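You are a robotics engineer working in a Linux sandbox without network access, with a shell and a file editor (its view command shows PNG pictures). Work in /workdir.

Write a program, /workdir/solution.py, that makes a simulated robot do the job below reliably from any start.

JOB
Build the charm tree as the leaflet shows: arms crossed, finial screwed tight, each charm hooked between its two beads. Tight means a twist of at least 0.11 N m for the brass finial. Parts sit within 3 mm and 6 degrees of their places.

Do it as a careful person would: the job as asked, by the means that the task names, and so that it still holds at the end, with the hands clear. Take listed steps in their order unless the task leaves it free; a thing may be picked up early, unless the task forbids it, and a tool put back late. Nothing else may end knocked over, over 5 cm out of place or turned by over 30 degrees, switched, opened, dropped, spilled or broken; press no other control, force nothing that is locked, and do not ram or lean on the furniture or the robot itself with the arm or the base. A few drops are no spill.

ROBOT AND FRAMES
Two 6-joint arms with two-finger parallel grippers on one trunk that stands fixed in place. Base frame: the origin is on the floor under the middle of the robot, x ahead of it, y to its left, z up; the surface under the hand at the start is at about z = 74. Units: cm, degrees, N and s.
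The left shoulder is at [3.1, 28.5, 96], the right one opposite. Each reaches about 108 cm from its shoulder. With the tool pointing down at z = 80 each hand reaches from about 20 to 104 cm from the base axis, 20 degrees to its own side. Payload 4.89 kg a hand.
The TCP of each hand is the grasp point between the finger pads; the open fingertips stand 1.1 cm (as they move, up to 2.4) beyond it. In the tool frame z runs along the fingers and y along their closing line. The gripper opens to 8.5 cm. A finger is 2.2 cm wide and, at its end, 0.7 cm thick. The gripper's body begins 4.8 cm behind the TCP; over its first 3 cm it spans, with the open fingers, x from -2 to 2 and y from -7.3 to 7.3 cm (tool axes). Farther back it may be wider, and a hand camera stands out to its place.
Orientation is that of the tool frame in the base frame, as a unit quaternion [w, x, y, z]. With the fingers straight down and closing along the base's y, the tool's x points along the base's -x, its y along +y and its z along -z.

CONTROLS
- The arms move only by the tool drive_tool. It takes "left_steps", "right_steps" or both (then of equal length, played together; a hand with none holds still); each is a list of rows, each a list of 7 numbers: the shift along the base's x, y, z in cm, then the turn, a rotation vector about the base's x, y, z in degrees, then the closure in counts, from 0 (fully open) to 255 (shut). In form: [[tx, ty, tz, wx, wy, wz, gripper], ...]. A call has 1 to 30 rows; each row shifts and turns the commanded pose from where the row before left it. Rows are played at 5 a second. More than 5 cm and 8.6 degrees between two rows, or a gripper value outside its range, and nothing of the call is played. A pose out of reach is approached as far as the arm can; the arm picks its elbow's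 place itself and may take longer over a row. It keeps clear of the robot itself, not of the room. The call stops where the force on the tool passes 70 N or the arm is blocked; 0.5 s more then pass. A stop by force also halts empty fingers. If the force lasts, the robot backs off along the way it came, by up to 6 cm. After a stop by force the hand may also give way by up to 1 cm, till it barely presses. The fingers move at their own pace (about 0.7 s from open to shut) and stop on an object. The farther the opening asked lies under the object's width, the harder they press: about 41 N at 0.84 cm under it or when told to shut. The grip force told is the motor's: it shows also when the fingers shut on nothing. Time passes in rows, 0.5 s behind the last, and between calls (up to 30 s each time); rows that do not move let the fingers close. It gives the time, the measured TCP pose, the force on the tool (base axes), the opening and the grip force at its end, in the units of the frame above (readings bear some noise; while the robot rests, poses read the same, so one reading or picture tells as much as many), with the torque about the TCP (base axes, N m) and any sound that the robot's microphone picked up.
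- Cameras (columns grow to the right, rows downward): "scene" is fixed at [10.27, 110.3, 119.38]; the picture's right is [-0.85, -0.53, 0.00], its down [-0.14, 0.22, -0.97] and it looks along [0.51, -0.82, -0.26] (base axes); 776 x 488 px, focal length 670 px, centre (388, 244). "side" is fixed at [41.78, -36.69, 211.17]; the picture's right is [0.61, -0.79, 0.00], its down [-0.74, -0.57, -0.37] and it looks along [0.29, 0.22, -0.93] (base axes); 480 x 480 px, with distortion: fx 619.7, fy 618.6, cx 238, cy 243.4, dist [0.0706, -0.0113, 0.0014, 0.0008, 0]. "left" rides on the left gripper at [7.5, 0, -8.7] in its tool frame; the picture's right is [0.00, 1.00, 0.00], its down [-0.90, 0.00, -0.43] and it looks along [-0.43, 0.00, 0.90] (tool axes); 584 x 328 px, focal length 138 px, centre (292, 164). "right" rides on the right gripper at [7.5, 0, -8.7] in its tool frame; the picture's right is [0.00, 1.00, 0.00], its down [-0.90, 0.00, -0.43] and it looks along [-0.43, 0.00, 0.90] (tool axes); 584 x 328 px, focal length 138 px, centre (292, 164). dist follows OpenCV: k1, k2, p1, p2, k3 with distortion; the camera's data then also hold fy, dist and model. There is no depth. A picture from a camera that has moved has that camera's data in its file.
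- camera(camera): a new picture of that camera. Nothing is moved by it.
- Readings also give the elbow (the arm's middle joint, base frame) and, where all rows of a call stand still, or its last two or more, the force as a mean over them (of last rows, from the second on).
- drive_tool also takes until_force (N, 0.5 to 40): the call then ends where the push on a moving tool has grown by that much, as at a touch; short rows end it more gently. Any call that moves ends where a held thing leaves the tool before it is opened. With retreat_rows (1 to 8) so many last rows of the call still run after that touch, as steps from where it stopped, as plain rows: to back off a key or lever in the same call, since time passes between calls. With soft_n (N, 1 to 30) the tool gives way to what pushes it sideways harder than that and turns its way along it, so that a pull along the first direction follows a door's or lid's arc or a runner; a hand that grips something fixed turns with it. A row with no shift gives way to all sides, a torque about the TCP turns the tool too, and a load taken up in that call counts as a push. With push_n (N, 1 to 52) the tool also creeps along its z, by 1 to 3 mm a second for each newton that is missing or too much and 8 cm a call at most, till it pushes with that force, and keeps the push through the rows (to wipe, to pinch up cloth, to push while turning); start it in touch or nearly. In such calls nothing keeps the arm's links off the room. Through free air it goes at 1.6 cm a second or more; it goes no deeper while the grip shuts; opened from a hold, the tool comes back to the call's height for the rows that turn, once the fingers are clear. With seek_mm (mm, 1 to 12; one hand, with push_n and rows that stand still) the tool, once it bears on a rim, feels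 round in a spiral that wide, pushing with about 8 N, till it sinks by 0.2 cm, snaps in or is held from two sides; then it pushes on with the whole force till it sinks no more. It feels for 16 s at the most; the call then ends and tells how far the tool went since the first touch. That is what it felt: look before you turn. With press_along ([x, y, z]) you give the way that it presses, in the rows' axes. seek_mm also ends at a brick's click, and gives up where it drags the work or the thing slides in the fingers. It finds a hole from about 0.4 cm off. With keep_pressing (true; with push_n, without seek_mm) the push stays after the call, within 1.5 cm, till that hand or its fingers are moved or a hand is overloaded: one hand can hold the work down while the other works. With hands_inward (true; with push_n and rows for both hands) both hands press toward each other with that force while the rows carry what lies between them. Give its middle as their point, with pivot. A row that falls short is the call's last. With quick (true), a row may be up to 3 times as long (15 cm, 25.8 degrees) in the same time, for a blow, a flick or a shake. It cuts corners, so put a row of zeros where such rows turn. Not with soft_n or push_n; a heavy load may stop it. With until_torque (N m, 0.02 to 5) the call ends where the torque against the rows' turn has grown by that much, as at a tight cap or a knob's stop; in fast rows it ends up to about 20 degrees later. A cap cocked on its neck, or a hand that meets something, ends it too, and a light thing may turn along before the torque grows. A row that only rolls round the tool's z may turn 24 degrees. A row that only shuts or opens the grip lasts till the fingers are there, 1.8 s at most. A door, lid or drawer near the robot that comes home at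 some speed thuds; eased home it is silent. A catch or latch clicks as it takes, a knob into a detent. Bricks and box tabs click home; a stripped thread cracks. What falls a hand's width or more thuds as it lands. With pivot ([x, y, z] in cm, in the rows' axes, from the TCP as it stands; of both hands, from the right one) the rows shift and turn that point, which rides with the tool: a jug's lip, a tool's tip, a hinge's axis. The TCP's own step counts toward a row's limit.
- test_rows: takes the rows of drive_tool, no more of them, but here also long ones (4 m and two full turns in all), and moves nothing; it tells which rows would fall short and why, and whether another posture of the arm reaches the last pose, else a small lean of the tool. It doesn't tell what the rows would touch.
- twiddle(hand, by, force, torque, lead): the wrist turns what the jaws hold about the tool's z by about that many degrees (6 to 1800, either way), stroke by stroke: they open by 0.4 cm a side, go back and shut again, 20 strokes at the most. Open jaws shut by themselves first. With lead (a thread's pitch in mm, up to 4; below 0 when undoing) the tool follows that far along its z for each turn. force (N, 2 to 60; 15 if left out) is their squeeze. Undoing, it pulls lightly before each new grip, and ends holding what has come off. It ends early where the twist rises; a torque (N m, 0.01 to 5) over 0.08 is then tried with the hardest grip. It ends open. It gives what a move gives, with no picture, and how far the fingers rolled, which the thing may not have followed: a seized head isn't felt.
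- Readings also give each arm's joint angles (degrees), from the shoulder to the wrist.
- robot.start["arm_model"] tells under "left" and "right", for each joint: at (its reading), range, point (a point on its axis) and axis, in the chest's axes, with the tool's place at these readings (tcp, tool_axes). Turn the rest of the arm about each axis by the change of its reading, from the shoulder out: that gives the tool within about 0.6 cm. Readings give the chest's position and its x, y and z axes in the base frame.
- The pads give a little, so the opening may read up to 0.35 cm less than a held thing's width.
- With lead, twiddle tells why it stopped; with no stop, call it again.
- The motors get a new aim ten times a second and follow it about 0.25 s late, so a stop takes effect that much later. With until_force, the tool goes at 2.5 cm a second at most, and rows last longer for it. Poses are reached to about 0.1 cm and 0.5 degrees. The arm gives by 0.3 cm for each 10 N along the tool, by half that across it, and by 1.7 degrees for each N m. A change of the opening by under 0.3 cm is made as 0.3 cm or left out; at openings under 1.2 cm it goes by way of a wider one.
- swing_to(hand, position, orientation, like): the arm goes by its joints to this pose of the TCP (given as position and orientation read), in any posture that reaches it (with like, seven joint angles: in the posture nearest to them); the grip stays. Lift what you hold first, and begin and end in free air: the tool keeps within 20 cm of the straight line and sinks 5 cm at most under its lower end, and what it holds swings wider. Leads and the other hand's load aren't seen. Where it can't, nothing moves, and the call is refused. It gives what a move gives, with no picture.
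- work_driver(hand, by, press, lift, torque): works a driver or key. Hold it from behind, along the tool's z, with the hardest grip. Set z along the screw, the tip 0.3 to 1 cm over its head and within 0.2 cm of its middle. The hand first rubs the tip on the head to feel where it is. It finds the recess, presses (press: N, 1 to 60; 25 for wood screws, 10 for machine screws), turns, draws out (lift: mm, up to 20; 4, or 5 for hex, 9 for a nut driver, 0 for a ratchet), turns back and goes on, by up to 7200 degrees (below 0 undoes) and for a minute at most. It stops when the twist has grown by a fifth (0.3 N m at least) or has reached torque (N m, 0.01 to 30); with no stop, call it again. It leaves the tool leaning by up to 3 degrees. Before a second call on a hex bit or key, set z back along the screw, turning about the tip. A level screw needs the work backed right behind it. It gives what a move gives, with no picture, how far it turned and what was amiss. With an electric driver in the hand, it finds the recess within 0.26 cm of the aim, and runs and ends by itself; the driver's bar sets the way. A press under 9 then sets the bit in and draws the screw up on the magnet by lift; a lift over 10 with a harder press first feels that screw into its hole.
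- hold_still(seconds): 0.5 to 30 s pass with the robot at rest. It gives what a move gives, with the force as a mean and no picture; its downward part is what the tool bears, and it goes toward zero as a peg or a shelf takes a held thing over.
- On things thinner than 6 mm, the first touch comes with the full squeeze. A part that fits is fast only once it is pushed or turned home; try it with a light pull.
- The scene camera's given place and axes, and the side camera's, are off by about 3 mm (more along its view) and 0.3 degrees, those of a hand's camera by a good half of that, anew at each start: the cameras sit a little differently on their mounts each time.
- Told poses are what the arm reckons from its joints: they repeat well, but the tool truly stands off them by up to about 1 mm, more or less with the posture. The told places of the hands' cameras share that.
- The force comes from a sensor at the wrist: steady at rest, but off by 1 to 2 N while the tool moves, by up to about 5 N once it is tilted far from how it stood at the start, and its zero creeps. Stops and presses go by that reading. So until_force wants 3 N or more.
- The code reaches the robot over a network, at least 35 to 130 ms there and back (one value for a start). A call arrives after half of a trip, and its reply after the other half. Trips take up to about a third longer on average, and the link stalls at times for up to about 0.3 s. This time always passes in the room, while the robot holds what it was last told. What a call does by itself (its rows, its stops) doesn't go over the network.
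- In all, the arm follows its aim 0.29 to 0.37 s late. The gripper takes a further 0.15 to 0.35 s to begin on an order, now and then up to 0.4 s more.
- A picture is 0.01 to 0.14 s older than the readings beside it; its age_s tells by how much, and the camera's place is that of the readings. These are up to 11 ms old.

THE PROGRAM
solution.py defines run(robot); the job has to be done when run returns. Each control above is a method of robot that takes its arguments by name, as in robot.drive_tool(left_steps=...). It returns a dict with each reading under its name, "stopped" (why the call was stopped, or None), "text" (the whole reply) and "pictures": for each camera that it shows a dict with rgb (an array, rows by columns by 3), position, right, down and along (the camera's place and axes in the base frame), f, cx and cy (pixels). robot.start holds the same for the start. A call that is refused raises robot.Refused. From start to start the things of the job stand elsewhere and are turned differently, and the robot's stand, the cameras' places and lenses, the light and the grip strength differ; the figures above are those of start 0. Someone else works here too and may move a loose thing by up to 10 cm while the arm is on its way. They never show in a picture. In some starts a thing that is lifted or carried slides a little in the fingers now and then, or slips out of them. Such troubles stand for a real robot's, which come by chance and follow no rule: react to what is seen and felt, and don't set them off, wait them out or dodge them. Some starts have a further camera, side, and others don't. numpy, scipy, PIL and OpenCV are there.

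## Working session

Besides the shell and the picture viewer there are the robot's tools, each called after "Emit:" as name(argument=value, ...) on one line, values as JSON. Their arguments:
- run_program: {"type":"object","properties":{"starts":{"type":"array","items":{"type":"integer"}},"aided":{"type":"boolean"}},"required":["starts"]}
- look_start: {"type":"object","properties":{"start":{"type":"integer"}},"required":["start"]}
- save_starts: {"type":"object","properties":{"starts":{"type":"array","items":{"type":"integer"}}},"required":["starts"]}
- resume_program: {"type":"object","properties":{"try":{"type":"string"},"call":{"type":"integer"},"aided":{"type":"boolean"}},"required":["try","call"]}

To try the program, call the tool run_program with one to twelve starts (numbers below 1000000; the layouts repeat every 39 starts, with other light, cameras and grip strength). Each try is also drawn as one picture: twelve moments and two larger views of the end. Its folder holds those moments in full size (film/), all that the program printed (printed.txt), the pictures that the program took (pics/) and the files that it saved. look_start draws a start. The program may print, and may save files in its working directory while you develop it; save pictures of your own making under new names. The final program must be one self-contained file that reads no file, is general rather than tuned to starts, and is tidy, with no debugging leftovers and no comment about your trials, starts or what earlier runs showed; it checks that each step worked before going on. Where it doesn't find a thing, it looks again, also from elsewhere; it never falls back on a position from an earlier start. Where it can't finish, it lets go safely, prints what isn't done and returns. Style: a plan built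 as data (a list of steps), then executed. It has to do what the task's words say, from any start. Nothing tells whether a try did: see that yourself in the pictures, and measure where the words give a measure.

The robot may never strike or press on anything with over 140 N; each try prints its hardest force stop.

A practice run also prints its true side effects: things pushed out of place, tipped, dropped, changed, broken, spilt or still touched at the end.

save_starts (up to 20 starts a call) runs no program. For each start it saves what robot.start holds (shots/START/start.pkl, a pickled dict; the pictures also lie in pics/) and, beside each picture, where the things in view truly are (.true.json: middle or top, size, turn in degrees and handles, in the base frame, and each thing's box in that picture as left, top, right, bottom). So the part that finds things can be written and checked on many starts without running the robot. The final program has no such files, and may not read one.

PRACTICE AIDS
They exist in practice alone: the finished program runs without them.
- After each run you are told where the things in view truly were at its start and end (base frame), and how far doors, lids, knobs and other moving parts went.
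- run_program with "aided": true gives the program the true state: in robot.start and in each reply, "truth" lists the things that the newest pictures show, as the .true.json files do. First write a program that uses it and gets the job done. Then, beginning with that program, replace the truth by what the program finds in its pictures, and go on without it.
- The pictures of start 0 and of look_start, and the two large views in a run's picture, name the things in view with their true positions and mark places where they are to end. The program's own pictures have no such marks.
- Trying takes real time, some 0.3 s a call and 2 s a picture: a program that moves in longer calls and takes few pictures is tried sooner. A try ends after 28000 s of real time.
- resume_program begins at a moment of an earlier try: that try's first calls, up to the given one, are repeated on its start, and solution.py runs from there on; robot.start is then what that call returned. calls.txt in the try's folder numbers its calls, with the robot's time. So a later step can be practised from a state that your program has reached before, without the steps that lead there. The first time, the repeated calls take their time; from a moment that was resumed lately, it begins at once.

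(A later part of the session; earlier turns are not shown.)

Emit:
run_program(starts=[0,1,4,6,9,10,13,14,21,24,28,38], aided=true)

```text
start 0: the program ran to its end; ended at 22 s after 14 calls; force stops 0; side effects: none; picture: runs/010_start0/film.png
truly, at the start (base frame, cm): round black foot middle [82.2, -1.1, 75.8], turned -90.0 degrees; red mast middle [87.4, 13.2, 85.8], turned -62.0 degrees; beaded arm middle [69.3, 27.1, 74.7], turned -95.0 degrees; beaded arm middle [84.3, 32.4, 74.7], turned -104.0 degrees; red spacer middle [78.8, 12.2, 76.0], turned 34.0 degrees; yellow pouch charm middle [78.1, -14.2, 79.9], turned -83.0 degrees; yellow pouch charm middle [72.1, -23.0, 79.9], turned -83.0 degrees; red ball charm middle [64.2, -15.8, 79.9], turned -83.0 degrees; red ball charm middle [85.1, -13.3, 79.9], turned -83.0 degrees; green pouch charm middle [79.1, -22.1, 79.9], turned -83.0 degrees; green pouch charm middle [71.2, -15.0, 79.9], turned -83.0 degrees; blue ball charm middle [65.2, -23.8, 79.9], turned -83.0 degrees; blue ball charm middle [86.0, -21.3, 79.9], turned -83.0 degrees; brass finial middle [103.8, 29.1, 75.7], turned -91.0 degrees; mast block middle [87.4, 13.2, 75.3], turned -62.0 degrees; charm block middle [75.1, -18.6, 75.5], turned -83.0 degrees
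truly, at the end (base frame, cm): round black foot middle [82.2, -1.1, 75.8], turned -90.0 degrees; red mast middle [87.4, 13.2, 85.8], turned -62.0 degrees; beaded arm middle [69.3, 27.1, 74.7], turned -95.0 degrees; beaded arm middle [84.3, 32.4, 74.7], turned -104.0 degrees; red spacer middle [78.8, 12.2, 76.0], turned 34.0 degrees; yellow pouch charm middle [78.1, -14.2, 79.9], turned -83.0 degrees; yellow pouch charm middle [72.1, -23.0, 79.9], turned -83.0 degrees; red ball charm middle [64.2, -15.8, 79.9], turned -83.0 degrees; red ball charm middle [85.1, -13.3, 79.9], turned -83.0 degrees; green pouch charm middle [79.1, -22.1, 79.9], turned -83.0 degrees; green pouch charm middle [71.2, -15.0, 79.9], turned -83.0 degrees; blue ball charm middle [65.2, -23.8, 79.9], turned -83.0 degrees; blue ball charm middle [86.0, -21.3, 79.9], turned -83.0 degrees; brass finial middle [103.8, 29.1, 75.7], turned -91.0 degrees; mast block middle [87.4, 13.2, 75.3], turned -62.0 degrees; charm block middle [75.1, -18.6, 75.5], turned -83.0 degrees
{'left': (array([133.48459, 130.91483, 107.43749], dtype=float32), array([-0.24612257,  0.12653009, -0.147083  ])), 'right': (array([141.64375 , 138.19537 , 115.593605], dtype=float32), array([-0.09534028,  0.19879557, -0.2339753 ]))} 21.4 19.79362416267395

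start 1: the program crashed; ended at 20 s after 12 calls; force stops 0; side effects: none; picture: runs/010_start1/film.png
truly, at the start (base frame, cm): round black foot middle [88.4, -7.8, 75.8], turned 42.0 degrees; red mast middle [107.4, 11.3, 85.8], turned -97.0 degrees; beaded arm middle [69.7, 17.1, 74.7], turned -83.0 degrees; beaded arm middle [84.0, 19.4, 74.7], turned -99.0 degrees; red spacer middle [93.5, 12.9, 76.0], turned -145.0 degrees; yellow pouch charm middle [89.0, -26.5, 79.9], turned -100.0 degrees; yellow pouch charm middle [80.8, -33.2, 79.9], turned -100.0 degrees; red ball charm middle [75.2, -24.1, 79.9], turned -100.0 degrees; red ball charm middle [95.9, -27.6, 79.9], turned -100.0 degrees; green pouch charm middle [87.7, -34.3, 79.9], turned -100.0 degrees; green pouch charm middle [82.1, -25.3, 79.9], turned -100.0 degrees; blue ball charm middle [73.9, -32.0, 79.9], turned -100.0 degrees; blue ball charm middle [94.6, -35.5, 79.9], turned -100.0 degrees; brass finial middle [96.2, 19.1, 75.7], turned 74.0 degrees
truly, at the end (base frame, cm): round black foot middle [88.4, -7.8, 75.8], turned 42.0 degrees; red mast middle [107.4, 11.3, 85.8], turned -97.0 degrees; beaded arm middle [69.7, 17.1, 74.7], turned -83.0 degrees; beaded arm middle [84.0, 19.4, 74.7], turned -99.0 degrees; red spacer middle [93.5, 12.9, 76.0], turned -145.0 degrees; yellow pouch charm middle [89.0, -26.5, 79.9], turned -100.0 degrees; yellow pouch charm middle [80.8, -33.2, 79.9], turned -100.0 degrees; red ball charm middle [75.2, -24.1, 79.9], turned -100.0 degrees; red ball charm middle [95.9, -27.6, 79.9], turned -100.0 degrees; green pouch charm middle [87.7, -34.3, 79.9], turned -100.0 degrees; green pouch charm middle [82.1, -25.3, 79.9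], turned -100.0 degrees; blue ball charm middle [73.9, -32.0, 79.9], turned -100.0 degrees; blue ball charm middle [94.6, -35.5, 79.9], turned -100.0 degrees; brass finial middle [96.2, 19.1, 75.7], turned 74.0 degrees; mast block middle [107.4, 11.3, 75.3], turned -97.0 degrees
Traceback (most recent call last):
  File "solution.py", line 1116, in run
    views=h.look_around(); print(h.lenses, h.readings['time'], time.time()-t)
  File "solution.py", line 1071, in look_around
    self.go(hand, offset @ pose)
    ~~~~~~~^^^^^^^^^^^^^^^^^^^^^
  File "solution.py", line 1046, in go
    raise Setback(f'the {hand} hand has no clear way')
<run_path>.Setback: the left hand has no clear way

start 4: the program ran to its end; ended at 21 s after 14 calls; force stops 0; side effects: none; picture: runs/010_start4/film.png
truly, at the start (base frame, cm): round black foot middle [79.6, 2.1, 75.8], turned -162.0 degrees; red mast middle [107.7, 14.3, 85.8], turned -87.0 degrees; beaded arm middle [69.8, 28.7, 74.7], turned -85.0 degrees; beaded arm middle [77.8, 31.2, 74.7], turned -103.0 degrees; red spacer middle [100.7, 24.3, 76.0], turned -157.0 degrees; yellow pouch charm middle [88.0, -20.2, 79.9], turned -96.0 degrees; yellow pouch charm middle [80.1, -27.3, 79.9], turned -96.0 degrees; red ball charm middle [74.1, -18.6, 79.9], turned -96.0 degrees; red ball charm middle [94.9, -20.9, 79.9], turned -96.0 degrees; green pouch charm middle [87.1, -28.1, 79.9], turned -96.0 degrees; green pouch charm middle [81.0, -19.4, 79.9], turned -96.0 degrees; blue ball charm middle [73.2, -26.6, 79.9], turned -96.0 degrees; blue ball charm middle [94.1, -28.9, 79.9], turned -96.0 degrees; brass finial middle [86.5, 33.9, 75.7], turned -97.0 degrees; charm block middle [84.1, -23.8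, 75.5], turned -96.0 degrees
truly, at the end (base frame, cm): round black foot middle [79.6, 2.1, 75.8], turned -162.0 degrees; red mast middle [107.7, 14.3, 85.8], turned -87.0 degrees; beaded arm middle [69.8, 28.7, 74.7], turned -85.0 degrees; beaded arm middle [77.8, 31.2, 74.7], turned -103.0 degrees; red spacer middle [100.7, 24.3, 76.0], turned -157.0 degrees; yellow pouch charm middle [88.0, -20.2, 79.9], turned -96.0 degrees; yellow pouch charm middle [80.1, -27.3, 79.9], turned -96.0 degrees; red ball charm middle [74.1, -18.6, 79.9], turned -96.0 degrees; red ball charm middle [94.9, -20.9, 79.9], turned -96.0 degrees; green pouch charm middle [87.1, -28.1, 79.9], turned -96.0 degrees; green pouch charm middle [81.0, -19.4, 79.9], turned -96.0 degrees; blue ball charm middle [73.2, -26.6, 79.9], turned -96.0 degrees; blue ball charm middle [94.1, -28.9, 79.9], turned -96.0 degrees; brass finial middle [86.5, 33.9, 75.7], turned -97.0 degrees
{'right': (array([182.19179, 175.27565, 149.51659], dtype=float32), array([-0.28970276,  0.00922855, -0.07496771])), 'left': (array([178.68112, 181.66039, 156.77753], dtype=float32), array([-0.02392221, -0.00622229, -0.20116585]))} 21.1 17.128638744354248

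start 6: the program ran to its end; ended at 20 s after 14 calls; force stops 0; side effects: none; picture: runs/010_start6/film.png
truly, at the start (base frame, cm): round black foot middle [77.7, 11.9, 75.8], turned -82.0 degrees; red mast middle [98.9, 23.5, 85.8], turned -112.0 degrees; beaded arm middle [80.8, 47.2, 74.7], turned -87.0 degrees; beaded arm middle [67.7, 38.8, 74.7], turned -77.0 degrees; red spacer middle [108.3, 38.7, 76.0], turned 30.0 degrees; yellow pouch charm middle [81.4, -4.8, 79.9], turned -60.0 degrees; yellow pouch charm middle [79.4, -15.3, 79.9], turned -60.0 degrees; red ball charm middle [69.3, -11.9, 79.9], turned -60.0 degrees; red ball charm middle [87.4, -1.3, 79.9], turned -60.0 degrees; green pouch charm middle [85.4, -11.7, 79.9], turned -60.0 degrees; green pouch charm middle [75.3, -8.4, 79.9], turned -60.0 degrees; blue ball charm middle [73.4, -18.8, 79.9], turned -60.0 degrees; blue ball charm middle [91.5, -8.2, 79.9], turned -60.0 degrees; brass finial middle [88.2, 35.2, 75.7], turned -66.0 degrees; charm block middle [80.4, -10.0, 75.5], turned -60.0 degrees; mast block middle [98.9, 23.5, 75.3], turned -112.0 degrees
truly, at the end (base frame, cm): round black foot middle [77.7, 11.9, 75.8], turned -82.0 degrees; red mast middle [98.9, 23.5, 85.8], turned -112.0 degrees; beaded arm middle [80.8, 47.2, 74.7], turned -87.0 degrees; beaded arm middle [67.7, 38.8, 74.7], turned -77.0 degrees; red spacer middle [108.3, 38.7, 76.0], turned 30.0 degrees; yellow pouch charm middle [81.4, -4.8, 79.9], turned -60.0 degrees; yellow pouch charm middle [79.4, -15.3, 79.9], turned -60.0 degrees; red ball charm middle [69.3, -11.9, 79.9], turned -60.0 degrees; red ball charm middle [87.4, -1.3, 79.9], turned -60.0 degrees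; green pouch charm middle [85.4, -11.7, 79.9], turned -60.0 degrees; green pouch charm middle [75.3, -8.4, 79.9], turned -60.0 degrees; blue ball charm middle [73.4, -18.8, 79.9], turned -60.0 degrees; blue ball charm middle [91.5, -8.2, 79.9], turned -60.0 degrees; brass finial middle [88.2, 35.2, 75.7], turned -66.0 degrees; charm block middle [80.4, -10.0, 75.5], turned -60.0 degrees
{'left': (array([168.08124, 157.65886, 131.50229], dtype=float32), array([ 0.0062194 ,  0.10068514, -0.11412854])), 'right': (array([167.582  , 157.61263, 133.15097], dtype=float32), array([-0.07998137,  0.15277588, -0.26934439]))} 20.4 16.22918462753296

start 9: the program ran to its end; ended at 22 s after 14 calls; force stops 0; side effects: none; picture: runs/010_start9/film.png
truly, at the start (base frame, cm): round black foot middle [90.9, 10.8, 75.8], turned -7.0 degrees; red mast middle [93.3, 29.4, 85.8], turned -119.0 degrees; beaded arm middle [74.5, 32.1, 74.7], turned -92.0 degrees; beaded arm middle [83.2, 37.2, 74.7], turned -84.0 degrees; red spacer middle [73.6, 8.5, 76.0], turned -49.0 degrees; yellow pouch charm middle [84.0, -6.9, 79.9], turned -97.0 degrees; yellow pouch charm middle [76.0, -13.9, 79.9], turned -97.0 degrees; red ball charm middle [70.1, -5.1, 79.9], turned -97.0 degrees; red ball charm middle [90.9, -7.8, 79.9], turned -97.0 degrees; green pouch charm middle [82.9, -14.8, 79.9], turned -97.0 degrees; green pouch charm middle [77.0, -6.0, 79.9], turned -97.0 degrees; blue ball charm middle [69.1, -13.0, 79.9], turned -97.0 degrees; blue ball charm middle [89.9, -15.7, 79.9], turned -97.0 degrees; brass finial middle [104.4, 45.0, 75.7], turned -107.0 degrees; mast block middle [93.3, 29.4, 75.3], turned -119.0 degrees; charm block middle [80.0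, -10.4, 75.5], turned -97.0 degrees
truly, at the end (base frame, cm): round black foot middle [90.9, 10.8, 75.8], turned -7.0 degrees; red mast middle [93.3, 29.4, 85.8], turned -119.0 degrees; beaded arm middle [74.5, 32.1, 74.7], turned -92.0 degrees; beaded arm middle [83.2, 37.2, 74.7], turned -84.0 degrees; red spacer middle [73.6, 8.5, 76.0], turned -49.0 degrees; yellow pouch charm middle [84.0, -6.9, 79.9], turned -97.0 degrees; yellow pouch charm middle [76.0, -13.9, 79.9], turned -97.0 degrees; red ball charm middle [70.1, -5.1, 79.9], turned -97.0 degrees; red ball charm middle [90.9, -7.8, 79.9], turned -97.0 degrees; green pouch charm middle [82.9, -14.8, 79.9], turned -97.0 degrees; green pouch charm middle [77.0, -6.0, 79.9], turned -97.0 degrees; blue ball charm middle [69.1, -13.0, 79.9], turned -97.0 degrees; blue ball charm middle [89.9, -15.7, 79.9], turned -97.0 degrees; brass finial middle [104.4, 45.0, 75.7], turned -107.0 degrees; charm block middle [80.0, -10.4, 75.5], turned -97.0 degrees
{'left': (array([175.37848, 171.75537, 145.44748], dtype=float32), array([-0.16433996,  0.1114958 , -0.08700891])), 'right': (array([185.85043, 179.92844, 154.50351], dtype=float32), array([ 0.00095212,  0.11013721, -0.12558625]))} 21.4 19.055075883865356

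start 10: the program ran to its end; ended at 22 s after 14 calls; force stops 0; side effects: none; picture: runs/010_start10/film.png
truly, at the start (base frame, cm): round black foot middle [86.2, -1.9, 75.8], turned 123.0 degrees; red mast middle [103.6, 7.3, 85.8], turned -87.0 degrees; beaded arm middle [75.8, 24.1, 74.7], turned -86.0 degrees; beaded arm middle [81.9, 26.4, 74.7], turned -93.0 degrees; red spacer middle [95.7, 35.7, 76.0], turned 35.0 degrees; yellow pouch charm middle [90.1, -22.9, 79.9], turned -73.0 degrees; yellow pouch charm middle [85.7, -32.6, 79.9], turned -73.0 degrees; red ball charm middle [76.7, -27.0, 79.9], turned -73.0 degrees; red ball charm middle [96.8, -20.9, 79.9], turned -73.0 degrees; green pouch charm middle [92.4, -30.6, 79.9], turned -73.0 degrees; green pouch charm middle [83.4, -25.0, 79.9], turned -73.0 degrees; blue ball charm middle [79.0, -34.7, 79.9], turned -73.0 degrees; blue ball charm middle [99.1, -28.5, 79.9], turned -73.0 degrees; brass finial middle [96.2, 24.3, 75.7], turned -72.0 degrees; charm block middle [87.9, -27.8, 75.5], turned -73.0 degrees
truly, at the end (base frame, cm): round black foot middle [86.2, -1.9, 75.8], turned 123.0 degrees; red mast middle [103.6, 7.3, 85.8], turned -87.0 degrees; beaded arm middle [75.8, 24.1, 74.7], turned -86.0 degrees; beaded arm middle [81.9, 26.4, 74.7], turned -93.0 degrees; red spacer middle [95.7, 35.7, 76.0], turned 35.0 degrees; yellow pouch charm middle [90.1, -22.9, 79.9], turned -73.0 degrees; yellow pouch charm middle [85.7, -32.6, 79.9], turned -73.0 degrees; red ball charm middle [76.7, -27.0, 79.9], turned -73.0 degrees; red ball charm middle [96.8, -20.9, 79.9], turned -73.0 degrees; green pouch charm middle [92.4, -30.6, 79.9], turned -73.0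 degrees; green pouch charm middle [83.4, -25.0, 79.9], turned -73.0 degrees; blue ball charm middle [79.0, -34.7, 79.9], turned -73.0 degrees; blue ball charm middle [99.1, -28.5, 79.9], turned -73.0 degrees; brass finial middle [96.2, 24.3, 75.7], turned -72.0 degrees
{'right': (array([166.76276, 159.35316, 132.78064], dtype=float32), array([ 0.04415986,  0.00082985, -0.19672112])), 'left': (array([182.1508 , 171.62863, 148.13553], dtype=float32), array([-0.45209664, -0.06835561,  0.05745736]))} 21.6 19.131179332733154

start 13: the program ran to its end; ended at 22 s after 14 calls; force stops 0; side effects: none; picture: runs/010_start13/film.png
truly, at the start (base frame, cm): round black foot middle [82.9, -4.5, 75.8], turned -37.0 degrees; red mast middle [102.4, 14.6, 85.8], turned -73.0 degrees; beaded arm middle [73.5, 24.8, 74.7], turned -91.0 degrees; beaded arm middle [79.8, 25.1, 74.7], turned -87.0 degrees; red spacer middle [110.6, 23.9, 76.0], turned 37.0 degrees; yellow pouch charm middle [89.8, -25.2, 79.9], turned -86.0 degrees; yellow pouch charm middle [83.4, -33.6, 79.9], turned -86.0 degrees; red ball charm middle [75.8, -26.2, 79.9], turned -86.0 degrees; red ball charm middle [96.8, -24.6, 79.9], turned -86.0 degrees; green pouch charm middle [90.4, -33.1, 79.9], turned -86.0 degrees; green pouch charm middle [82.8, -25.7, 79.9], turned -86.0 degrees; blue ball charm middle [76.4, -34.1, 79.9], turned -86.0 degrees; blue ball charm middle [97.3, -32.6, 79.9], turned -86.0 degrees; brass finial middle [93.4, 21.0, 75.7], turned -57.0 degrees; charm block middle [86.6, -29.4, 75.5], turned -86.0 degrees
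truly, at the end (base frame, cm): round black foot middle [82.9, -4.5, 75.8], turned -37.0 degrees; red mast middle [102.4, 14.6, 85.8], turned -73.0 degrees; beaded arm middle [73.5, 24.8, 74.7], turned -91.0 degrees; beaded arm middle [79.8, 25.1, 74.7], turned -87.0 degrees; red spacer middle [110.6, 23.9, 76.0], turned 37.0 degrees; yellow pouch charm middle [89.8, -25.2, 79.9], turned -86.0 degrees; yellow pouch charm middle [83.4, -33.6, 79.9], turned -86.0 degrees; red ball charm middle [75.8, -26.2, 79.9], turned -86.0 degrees; red ball charm middle [96.8, -24.6, 79.9], turned -86.0 degrees; green pouch charm middle [90.4, -33.1, 79.9], turned -86.0 degrees; green pouch charm middle [82.8, -25.7, 79.9], turned -86.0 degrees; blue ball charm middle [76.4, -34.1, 79.9], turned -86.0 degrees; blue ball charm middle [97.3, -32.6, 79.9], turned -86.0 degrees; brass finial middle [93.4, 21.0, 75.7], turned -57.0 degrees
{'right': (array([158.3459 , 158.3887 , 145.19778], dtype=float32), array([ 0.19304762,  0.05520371, -0.31168013])), 'left': (array([154.1864 , 154.32317, 143.6062 ], dtype=float32), array([-0.38675027, -0.04677261, -0.05751776]))} 21.4 19.20486879348755

start 14: the program ran to its end; ended at 24 s after 14 calls; force stops 0; side effects: none; picture: runs/010_start14/film.png
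truly, at the start (base frame, cm): round black foot middle [76.1, 9.1, 75.8], turned 91.0 degrees; red mast middle [92.9, 36.9, 85.8], turned -103.0 degrees; beaded arm middle [72.2, 41.4, 74.7], turned -106.0 degrees; beaded arm middle [83.6, 42.3, 74.7], turned -80.0 degrees; red spacer middle [99.4, 16.9, 76.0], turned 16.0 degrees; yellow pouch charm middle [83.0, -8.9, 79.9], turned -93.0 degrees; yellow pouch charm middle [75.6, -16.5, 79.9], turned -93.0 degrees; red ball charm middle [69.0, -8.2, 79.9], turned -93.0 degrees; red ball charm middle [90.0, -9.2, 79.9], turned -93.0 degrees; green pouch charm middle [82.6, -16.9, 79.9], turned -93.0 degrees; green pouch charm middle [76.0, -8.5, 79.9], turned -93.0 degrees; blue ball charm middle [68.6, -16.2, 79.9], turned -93.0 degrees; blue ball charm middle [89.6, -17.2, 79.9], turned -93.0 degrees; brass finial middle [104.5, 38.3, 75.7], turned -113.0 degrees; charm block middle [79.3, -12.7, 75.5], turned -93.0 degrees; mast block middle [92.9, 36.9, 75.3], turned -103.0 degrees
truly, at the end (base frame, cm): round black foot middle [76.1, 9.1, 75.8], turned 91.0 degrees; red mast middle [92.9, 36.9, 85.8], turned -103.0 degrees; beaded arm middle [72.2, 41.4, 74.7], turned -106.0 degrees; beaded arm middle [83.6, 42.3, 74.7], turned -80.0 degrees; red spacer middle [99.4, 16.9, 76.0], turned 16.0 degrees; yellow pouch charm middle [83.0, -8.9, 79.9], turned -93.0 degrees; yellow pouch charm middle [75.6, -16.5, 79.9], turned -93.0 degrees; red ball charm middle [69.0, -8.2, 79.9], turned -93.0 degrees; red ball charm middle [90.0, -9.2, 79.9], turned -93.0 degrees; green pouch charm middle [82.6, -16.9, 79.9], turned -93.0 degrees; green pouch charm middle [76.0, -8.5, 79.9], turned -93.0 degrees; blue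 ball charm middle [68.6, -16.2, 79.9], turned -93.0 degrees; blue ball charm middle [89.6, -17.2, 79.9], turned -93.0 degrees; brass finial middle [104.5, 38.3, 75.7], turned -113.0 degrees; charm block middle [79.3, -12.7, 75.5], turned -93.0 degrees
{'right': (array([140.78328, 139.21121, 125.85605], dtype=float32), array([-0.1096406 ,  0.08236128,  0.19404284])), 'left': (array([159.20552, 156.6254 , 142.27411], dtype=float32), array([ 0.00515999, -0.06311964,  0.10258786]))} 24.0 19.961416721343994

start 21: the program ran to its end; ended at 22 s after 14 calls; force stops 0; side effects: none; picture: runs/010_start21/film.png
truly, at the start (base frame, cm): round black foot middle [81.1, 9.9, 75.8], turned -101.0 degrees; red mast middle [93.9, 29.8, 85.8], turned -100.0 degrees; beaded arm middle [71.4, 36.4, 74.7], turned -81.0 degrees; beaded arm middle [83.9, 37.2, 74.7], turned -82.0 degrees; red spacer middle [101.4, 15.8, 76.0], turned 63.0 degrees; yellow pouch charm middle [84.0, -8.3, 79.9], turned -75.0 degrees; yellow pouch charm middle [79.3, -17.8, 79.9], turned -75.0 degrees; red ball charm middle [70.5, -11.9, 79.9], turned -75.0 degrees; red ball charm middle [90.7, -6.4, 79.9], turned -75.0 degrees; green pouch charm middle [86.1, -16.0, 79.9], turned -75.0 degrees; green pouch charm middle [77.2, -10.1, 79.9], turned -75.0 degrees; blue ball charm middle [72.6, -19.7, 79.9], turned -75.0 degrees; blue ball charm middle [92.8, -14.1, 79.9], turned -75.0 degrees; brass finial middle [108.1, 30.8, 75.7], turned 113.0 degrees; charm block middle [81.7, -13.0, 75.5], turned -75.0 degrees; mast block middle [93.9, 29.8, 75.3], turned -100.0 degrees
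truly, at the end (base frame, cm): round black foot middle [81.1, 9.9, 75.8], turned -101.0 degrees; red mast middle [93.9, 29.8, 85.8], turned -100.0 degrees; beaded arm middle [71.4, 36.4, 74.7], turned -81.0 degrees; beaded arm middle [83.9, 37.2, 74.7], turned -82.0 degrees; red spacer middle [101.4, 15.8, 76.0], turned 63.0 degrees; yellow pouch charm middle [84.0, -8.3, 79.9], turned -75.0 degrees; yellow pouch charm middle [79.3, -17.8, 79.9], turned -75.0 degrees; red ball charm middle [70.5, -11.9, 79.9], turned -75.0 degrees; red ball charm middle [90.7, -6.4, 79.9], turned -75.0 degrees; green pouch charm middle [86.1, -16.0, 79.9], turned -75.0 degrees; green pouch charm middle [77.2, -10.1, 79.9], turned -75.0 degrees; blue ball charm middle [72.6, -19.7, 79.9], turned -75.0 degrees; blue ball charm middle [92.8, -14.1, 79.9], turned -75.0 degrees; brass finial middle [108.1, 30.8, 75.7], turned 113.0 degrees; charm block middle [81.7, -13.0, 75.5], turned -75.0 degrees
{'right': (array([162.7142 , 158.10066, 130.35123], dtype=float32), array([-0.08463873,  0.17503872,  0.18666152])), 'left': (array([162.24736, 157.77097, 130.18214], dtype=float32), array([ 0.07426612,  0.04826104, -0.47208503]))} 21.9 20.315208435058594

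start 24: the program ran to its end; ended at 22 s after 14 calls; force stops 0; side effects: none; picture: runs/010_start24/film.png
truly, at the start (base frame, cm): round black foot middle [86.0, 0.0, 75.8], turned -81.0 degrees; red mast middle [107.4, 11.3, 85.8], turned -69.0 degrees; beaded arm middle [73.0, 33.7, 74.7], turned -83.0 degrees; beaded arm middle [81.4, 31.8, 74.7], turned -91.0 degrees; red spacer middle [92.0, 20.0, 76.0], turned -90.0 degrees; yellow pouch charm middle [87.8, -16.9, 79.9], turned -95.0 degrees; yellow pouch charm middle [80.1, -24.3, 79.9], turned -95.0 degrees; red ball charm middle [73.8, -15.7, 79.9], turned -95.0 degrees; red ball charm middle [94.8, -17.6, 79.9], turned -95.0 degrees; green pouch charm middle [87.1, -24.9, 79.9], turned -95.0 degrees; green pouch charm middle [80.8, -16.3, 79.9], turned -95.0 degrees; blue ball charm middle [73.1, -23.6, 79.9], turned -95.0 degrees; blue ball charm middle [94.0, -25.5, 79.9], turned -95.0 degrees; brass finial middle [91.0, 37.1, 75.7], turned -63.0 degrees
truly, at the end (base frame, cm): round black foot middle [86.0, 0.0, 75.8], turned -81.0 degrees; red mast middle [107.4, 11.3, 85.8], turned -69.0 degrees; beaded arm middle [73.0, 33.7, 74.7], turned -83.0 degrees; beaded arm middle [81.4, 31.8, 74.7], turned -91.0 degrees; red spacer middle [92.0, 20.0, 76.0], turned -90.0 degrees; yellow pouch charm middle [87.8, -16.9, 79.9], turned -95.0 degrees; yellow pouch charm middle [80.1, -24.3, 79.9], turned -95.0 degrees; red ball charm middle [73.8, -15.7, 79.9], turned -95.0 degrees; red ball charm middle [94.8, -17.6, 79.9], turned -95.0 degrees; green pouch charm middle [87.1, -24.9, 79.9], turned -95.0 degrees; green pouch charm middle [80.8, -16.3, 79.9], turned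 -95.0 degrees; blue ball charm middle [73.1, -23.6, 79.9], turned -95.0 degrees; blue ball charm middle [94.0, -25.5, 79.9], turned -95.0 degrees; brass finial middle [91.0, 37.1, 75.7], turned -63.0 degrees
{'right': (array([208.36412, 197.48134, 177.03212], dtype=float32), array([-0.10710796,  0.12420083, -0.18467087])), 'left': (array([191.01282, 182.87167, 163.91495], dtype=float32), array([-0.27486287,  0.01413308,  0.03504617]))} 22.2 20.633297204971313

start 28: the program ran to its end; ended at 21 s after 14 calls; force stops 0; side effects: none; picture: runs/010_start28/film.png
truly, at the start (base frame, cm): round black foot middle [86.0, 2.5, 75.8], turned 16.0 degrees; red mast middle [90.4, 31.6, 85.8], turned -107.0 degrees; beaded arm middle [73.1, 35.7, 74.7], turned -88.0 degrees; beaded arm middle [79.6, 29.0, 74.7], turned -89.0 degrees; red spacer middle [71.4, 6.4, 76.0], turned 133.0 degrees; yellow pouch charm middle [85.9, -15.9, 79.9], turned -106.0 degrees; yellow pouch charm middle [77.0, -21.6, 79.9], turned -106.0 degrees; red ball charm middle [72.5, -12.0, 79.9], turned -106.0 degrees; red ball charm middle [92.6, -17.8, 79.9], turned -106.0 degrees; green pouch charm middle [83.7, -23.6, 79.9], turned -106.0 degrees; green pouch charm middle [79.2, -13.9, 79.9], turned -106.0 degrees; blue ball charm middle [70.2, -19.7, 79.9], turned -106.0 degrees; blue ball charm middle [90.4, -25.5, 79.9], turned -106.0 degrees; brass finial middle [98.3, 33.6, 75.7], turned -85.0 degrees; charm block middle [81.4, -18.8, 75.5], turned -106.0 degrees
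truly, at the end (base frame, cm): round black foot middle [86.0, 2.5, 75.8], turned 16.0 degrees; red mast middle [90.4, 31.6, 85.8], turned -107.0 degrees; beaded arm middle [73.1, 35.7, 74.7], turned -88.0 degrees; beaded arm middle [79.6, 29.0, 74.7], turned -89.0 degrees; red spacer middle [71.4, 6.4, 76.0], turned 133.0 degrees; yellow pouch charm middle [85.9, -15.9, 79.9], turned -106.0 degrees; yellow pouch charm middle [77.0, -21.6, 79.9], turned -106.0 degrees; red ball charm middle [72.5, -12.0, 79.9], turned -106.0 degrees; red ball charm middle [92.6, -17.8, 79.9], turned -106.0 degrees; green pouch charm middle [83.7, -23.6, 79.9], turned -106.0 degrees; green pouch charm middle [79.2, -13.9, 79.9], turned -106.0 degrees; blue ball charm middle [70.2, -19.7, 79.9], turned -106.0 degrees; blue ball charm middle [90.4, -25.5, 79.9], turned -106.0 degrees; brass finial middle [98.3, 33.6, 75.7], turned -85.0 degrees; charm block middle [81.4, -18.8, 75.5], turned -106.0 degrees
{'left': (array([142.77557, 135.97572, 105.08739], dtype=float32), array([-0.1342687 , -0.124104  , -0.06723357])), 'right': (array([136.04327, 129.03354, 101.79852], dtype=float32), array([-0.0253985 ,  0.01370049,  0.21087268]))} 21.2 17.45354676246643

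start 38: the program ran to its end; ended at 23 s after 14 calls; force stops 0; side effects: none; picture: runs/010_start38/film.png
truly, at the start (base frame, cm): round black foot middle [79.5, 2.3, 75.8], turned 27.0 degrees; red mast middle [83.5, 23.8, 85.8], turned -64.0 degrees; beaded arm middle [65.5, 31.2, 74.7], turned -87.0 degrees; beaded arm middle [73.7, 31.2, 74.7], turned -87.0 degrees; red spacer middle [103.1, 12.2, 76.0], turned 0.0 degrees; yellow pouch charm middle [77.2, -18.1, 79.9], turned -64.0 degrees; yellow pouch charm middle [74.4, -28.4, 79.9], turned -64.0 degrees; red ball charm middle [64.6, -24.2, 79.9], turned -64.0 degrees; red ball charm middle [83.5, -15.1, 79.9], turned -64.0 degrees; green pouch charm middle [80.7, -25.3, 79.9], turned -64.0 degrees; green pouch charm middle [70.9, -21.2, 79.9], turned -64.0 degrees; blue ball charm middle [68.1, -31.4, 79.9], turned -64.0 degrees; blue ball charm middle [87.0, -22.3, 79.9], turned -64.0 degrees; brass finial middle [103.4, 30.3, 75.7], turned -92.0 degrees; charm block middle [75.8, -23.3, 75.5], turned -64.0 degrees; mast block middle [83.5, 23.8, 75.3], turned -64.0 degrees
truly, at the end (base frame, cm): round black foot middle [79.5, 2.3, 75.8], turned 27.0 degrees; red mast middle [83.5, 23.8, 85.8], turned -64.0 degrees; beaded arm middle [65.5, 31.2, 74.7], turned -87.0 degrees; beaded arm middle [73.7, 31.2, 74.7], turned -87.0 degrees; red spacer middle [103.1, 12.2, 76.0], turned 0.0 degrees; yellow pouch charm middle [77.2, -18.1, 79.9], turned -64.0 degrees; yellow pouch charm middle [74.4, -28.4, 79.9], turned -64.0 degrees; red ball charm middle [64.6, -24.2, 79.9], turned -64.0 degrees; red ball charm middle [83.5, -15.1, 79.9], turned -64.0 degrees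; green pouch charm middle [80.7, -25.3, 79.9], turned -64.0 degrees; green pouch charm middle [70.9, -21.2, 79.9], turned -64.0 degrees; blue ball charm middle [68.1, -31.4, 79.9], turned -64.0 degrees; blue ball charm middle [87.0, -22.3, 79.9], turned -64.0 degrees; brass finial middle [103.4, 30.3, 75.7], turned -92.0 degrees; mast block middle [83.5, 23.8, 75.3], turned -64.0 degrees
{'right': (array([183.54372, 170.88675, 141.06139], dtype=float32), array([-0.19153422,  0.1422468 , -0.20222462])), 'left': (array([178.20209, 160.66283, 129.15143], dtype=float32), array([-0.00244283,  0.11566733, -0.19072041]))} 22.5 18.797487258911133
```

```bash
cd /workdir; ls runs; cat runs/010*/calls.txt
```

```text
003_start0
004_start16
005_start16
006_start16
007_start16
008_start16
009_start16
010_start0
010_start1
010_start10
010_start13
010_start14
010_start21
010_start24
010_start28
010_start38
010_start4
010_start6
010_start9
1 3.1 s drive_tool
2 5.2 s drive_tool
3 5.3 s camera
4 7.6 s drive_tool
5 7.6 s camera
6 11.9 s drive_tool
7 14.2 s drive_tool
8 14.2 s camera
9 16.6 s drive_tool
10 16.6 s camera
11 19.1 s drive_tool
12 19.1 s camera
13 21.4 s drive_tool
14 21.5 s camera
1 3.2 s drive_tool
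2 5.5 s drive_tool
3 5.6 s camera
4 8.0 s drive_tool
5 8.0 s camera
6 12.4 s drive_tool
7 14.8 s drive_tool
8 14.8 s camera
9 17.2 s drive_tool
10 17.3 s camera
11 19.6 s drive_tool
12 19.7 s camera
1 3.0 s drive_tool
2 4.9 s drive_tool
3 5.0 s camera
4 7.4 s drive_tool
5 7.5 s camera
6 11.8 s drive_tool
7 14.2 s drive_tool
8 14.3 s camera
9 16.6 s drive_tool
10 16.7 s camera
11 19.1 s drive_tool
12 19.2 s camera
13 21.6 s drive_tool
14 21.6 s camera
1 2.9 s drive_tool
2 5.3 s drive_tool
3 5.4 s camera
4 7.7 s drive_tool
5 7.7 s camera
6 12.0 s drive_tool
7 14.3 s drive_tool
8 14.3 s camera
9 16.6 s drive_tool
10 16.7 s camera
11 19.1 s drive_tool
12 19.2 s camera
13 21.4 s drive_tool
14 21.5 s camera
1 2.5 s drive_tool
2 4.9 s drive_tool
3 5.1 s camera
4 7.5 s drive_tool
5 7.6 s camera
6 12.0 s drive_tool
7 14.4 s drive_tool
8 14.5 s camera
9 17.8 s drive_tool
10 17.9 s camera
11 21.4 s drive_tool
12 21.6 s camera
13 24.0 s drive_tool
14 24.1 s camera
1 2.8 s drive_tool
2 4.6 s drive_tool
3 4.7 s camera
4 7.2 s drive_tool
5 7.3 s camera
6 11.7 s drive_tool
7 14.1 s drive_tool
8 14.2 s camera
9 16.6 s drive_tool
10 16.8 s camera
11 19.4 s drive_tool
12 19.5 s camera
13 21.9 s drive_tool
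14 22.0 s camera
1 3.1 s drive_tool
2 5.3 s drive_tool
3 5.4 s camera
4 7.8 s drive_tool
5 7.9 s camera
6 12.3 s drive_tool
7 14.7 s drive_tool
8 14.8 s camera
9 17.2 s drive_tool
10 17.3 s camera
11 19.7 s drive_tool
12 19.8 s camera
13 22.2 s drive_tool
14 22.3 s camera
1 2.7 s drive_tool
2 5.0 s drive_tool
3 5.0 s camera
4 7.3 s drive_tool
5 7.4 s camera
6 11.7 s drive_tool
7 14.0 s drive_tool
8 14.0 s camera
9 16.3 s drive_tool
10 16.4 s camera
11 18.9 s drive_tool
12 18.9 s camera
13 21.2 s drive_tool
14 21.2 s camera
1 3.1 s drive_tool
2 5.3 s drive_tool
3 5.5 s camera
4 7.9 s drive_tool
5 8.0 s camera
6 12.4 s drive_tool
7 14.8 s drive_tool
8 14.9 s camera
9 17.3 s drive_tool
10 17.4 s camera
11 20.0 s drive_tool
12 20.2 s camera
13 22.5 s drive_tool
14 22.7 s camera
1 2.6 s drive_tool
2 4.1 s drive_tool
3 4.2 s camera
4 6.6 s drive_tool
5 6.7 s camera
6 11.1 s drive_tool
7 13.5 s drive_tool
8 13.6 s camera
9 15.9 s drive_tool
10 16.0 s camera
11 18.6 s drive_tool
12 18.7 s camera
13 21.1 s drive_tool
14 21.2 s camera
1 2.7 s drive_tool
2 4.1 s drive_tool
3 4.2 s camera
4 6.4 s drive_tool
5 6.5 s camera
6 10.7 s drive_tool
7 13.1 s drive_tool
8 13.2 s camera
9 15.4 s drive_tool
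10 15.6 s camera
11 18.1 s drive_tool
12 18.1 s camera
13 20.4 s drive_tool
14 20.4 s camera
1 2.8 s drive_tool
2 4.9 s drive_tool
3 5.0 s camera
4 7.3 s drive_tool
5 7.3 s camera
6 11.7 s drive_tool
7 14.1 s drive_tool
8 14.1 s camera
9 16.6 s drive_tool
10 16.7 s camera
11 19.1 s drive_tool
12 19.1 s camera
13 21.4 s drive_tool
14 21.5 s camera
```

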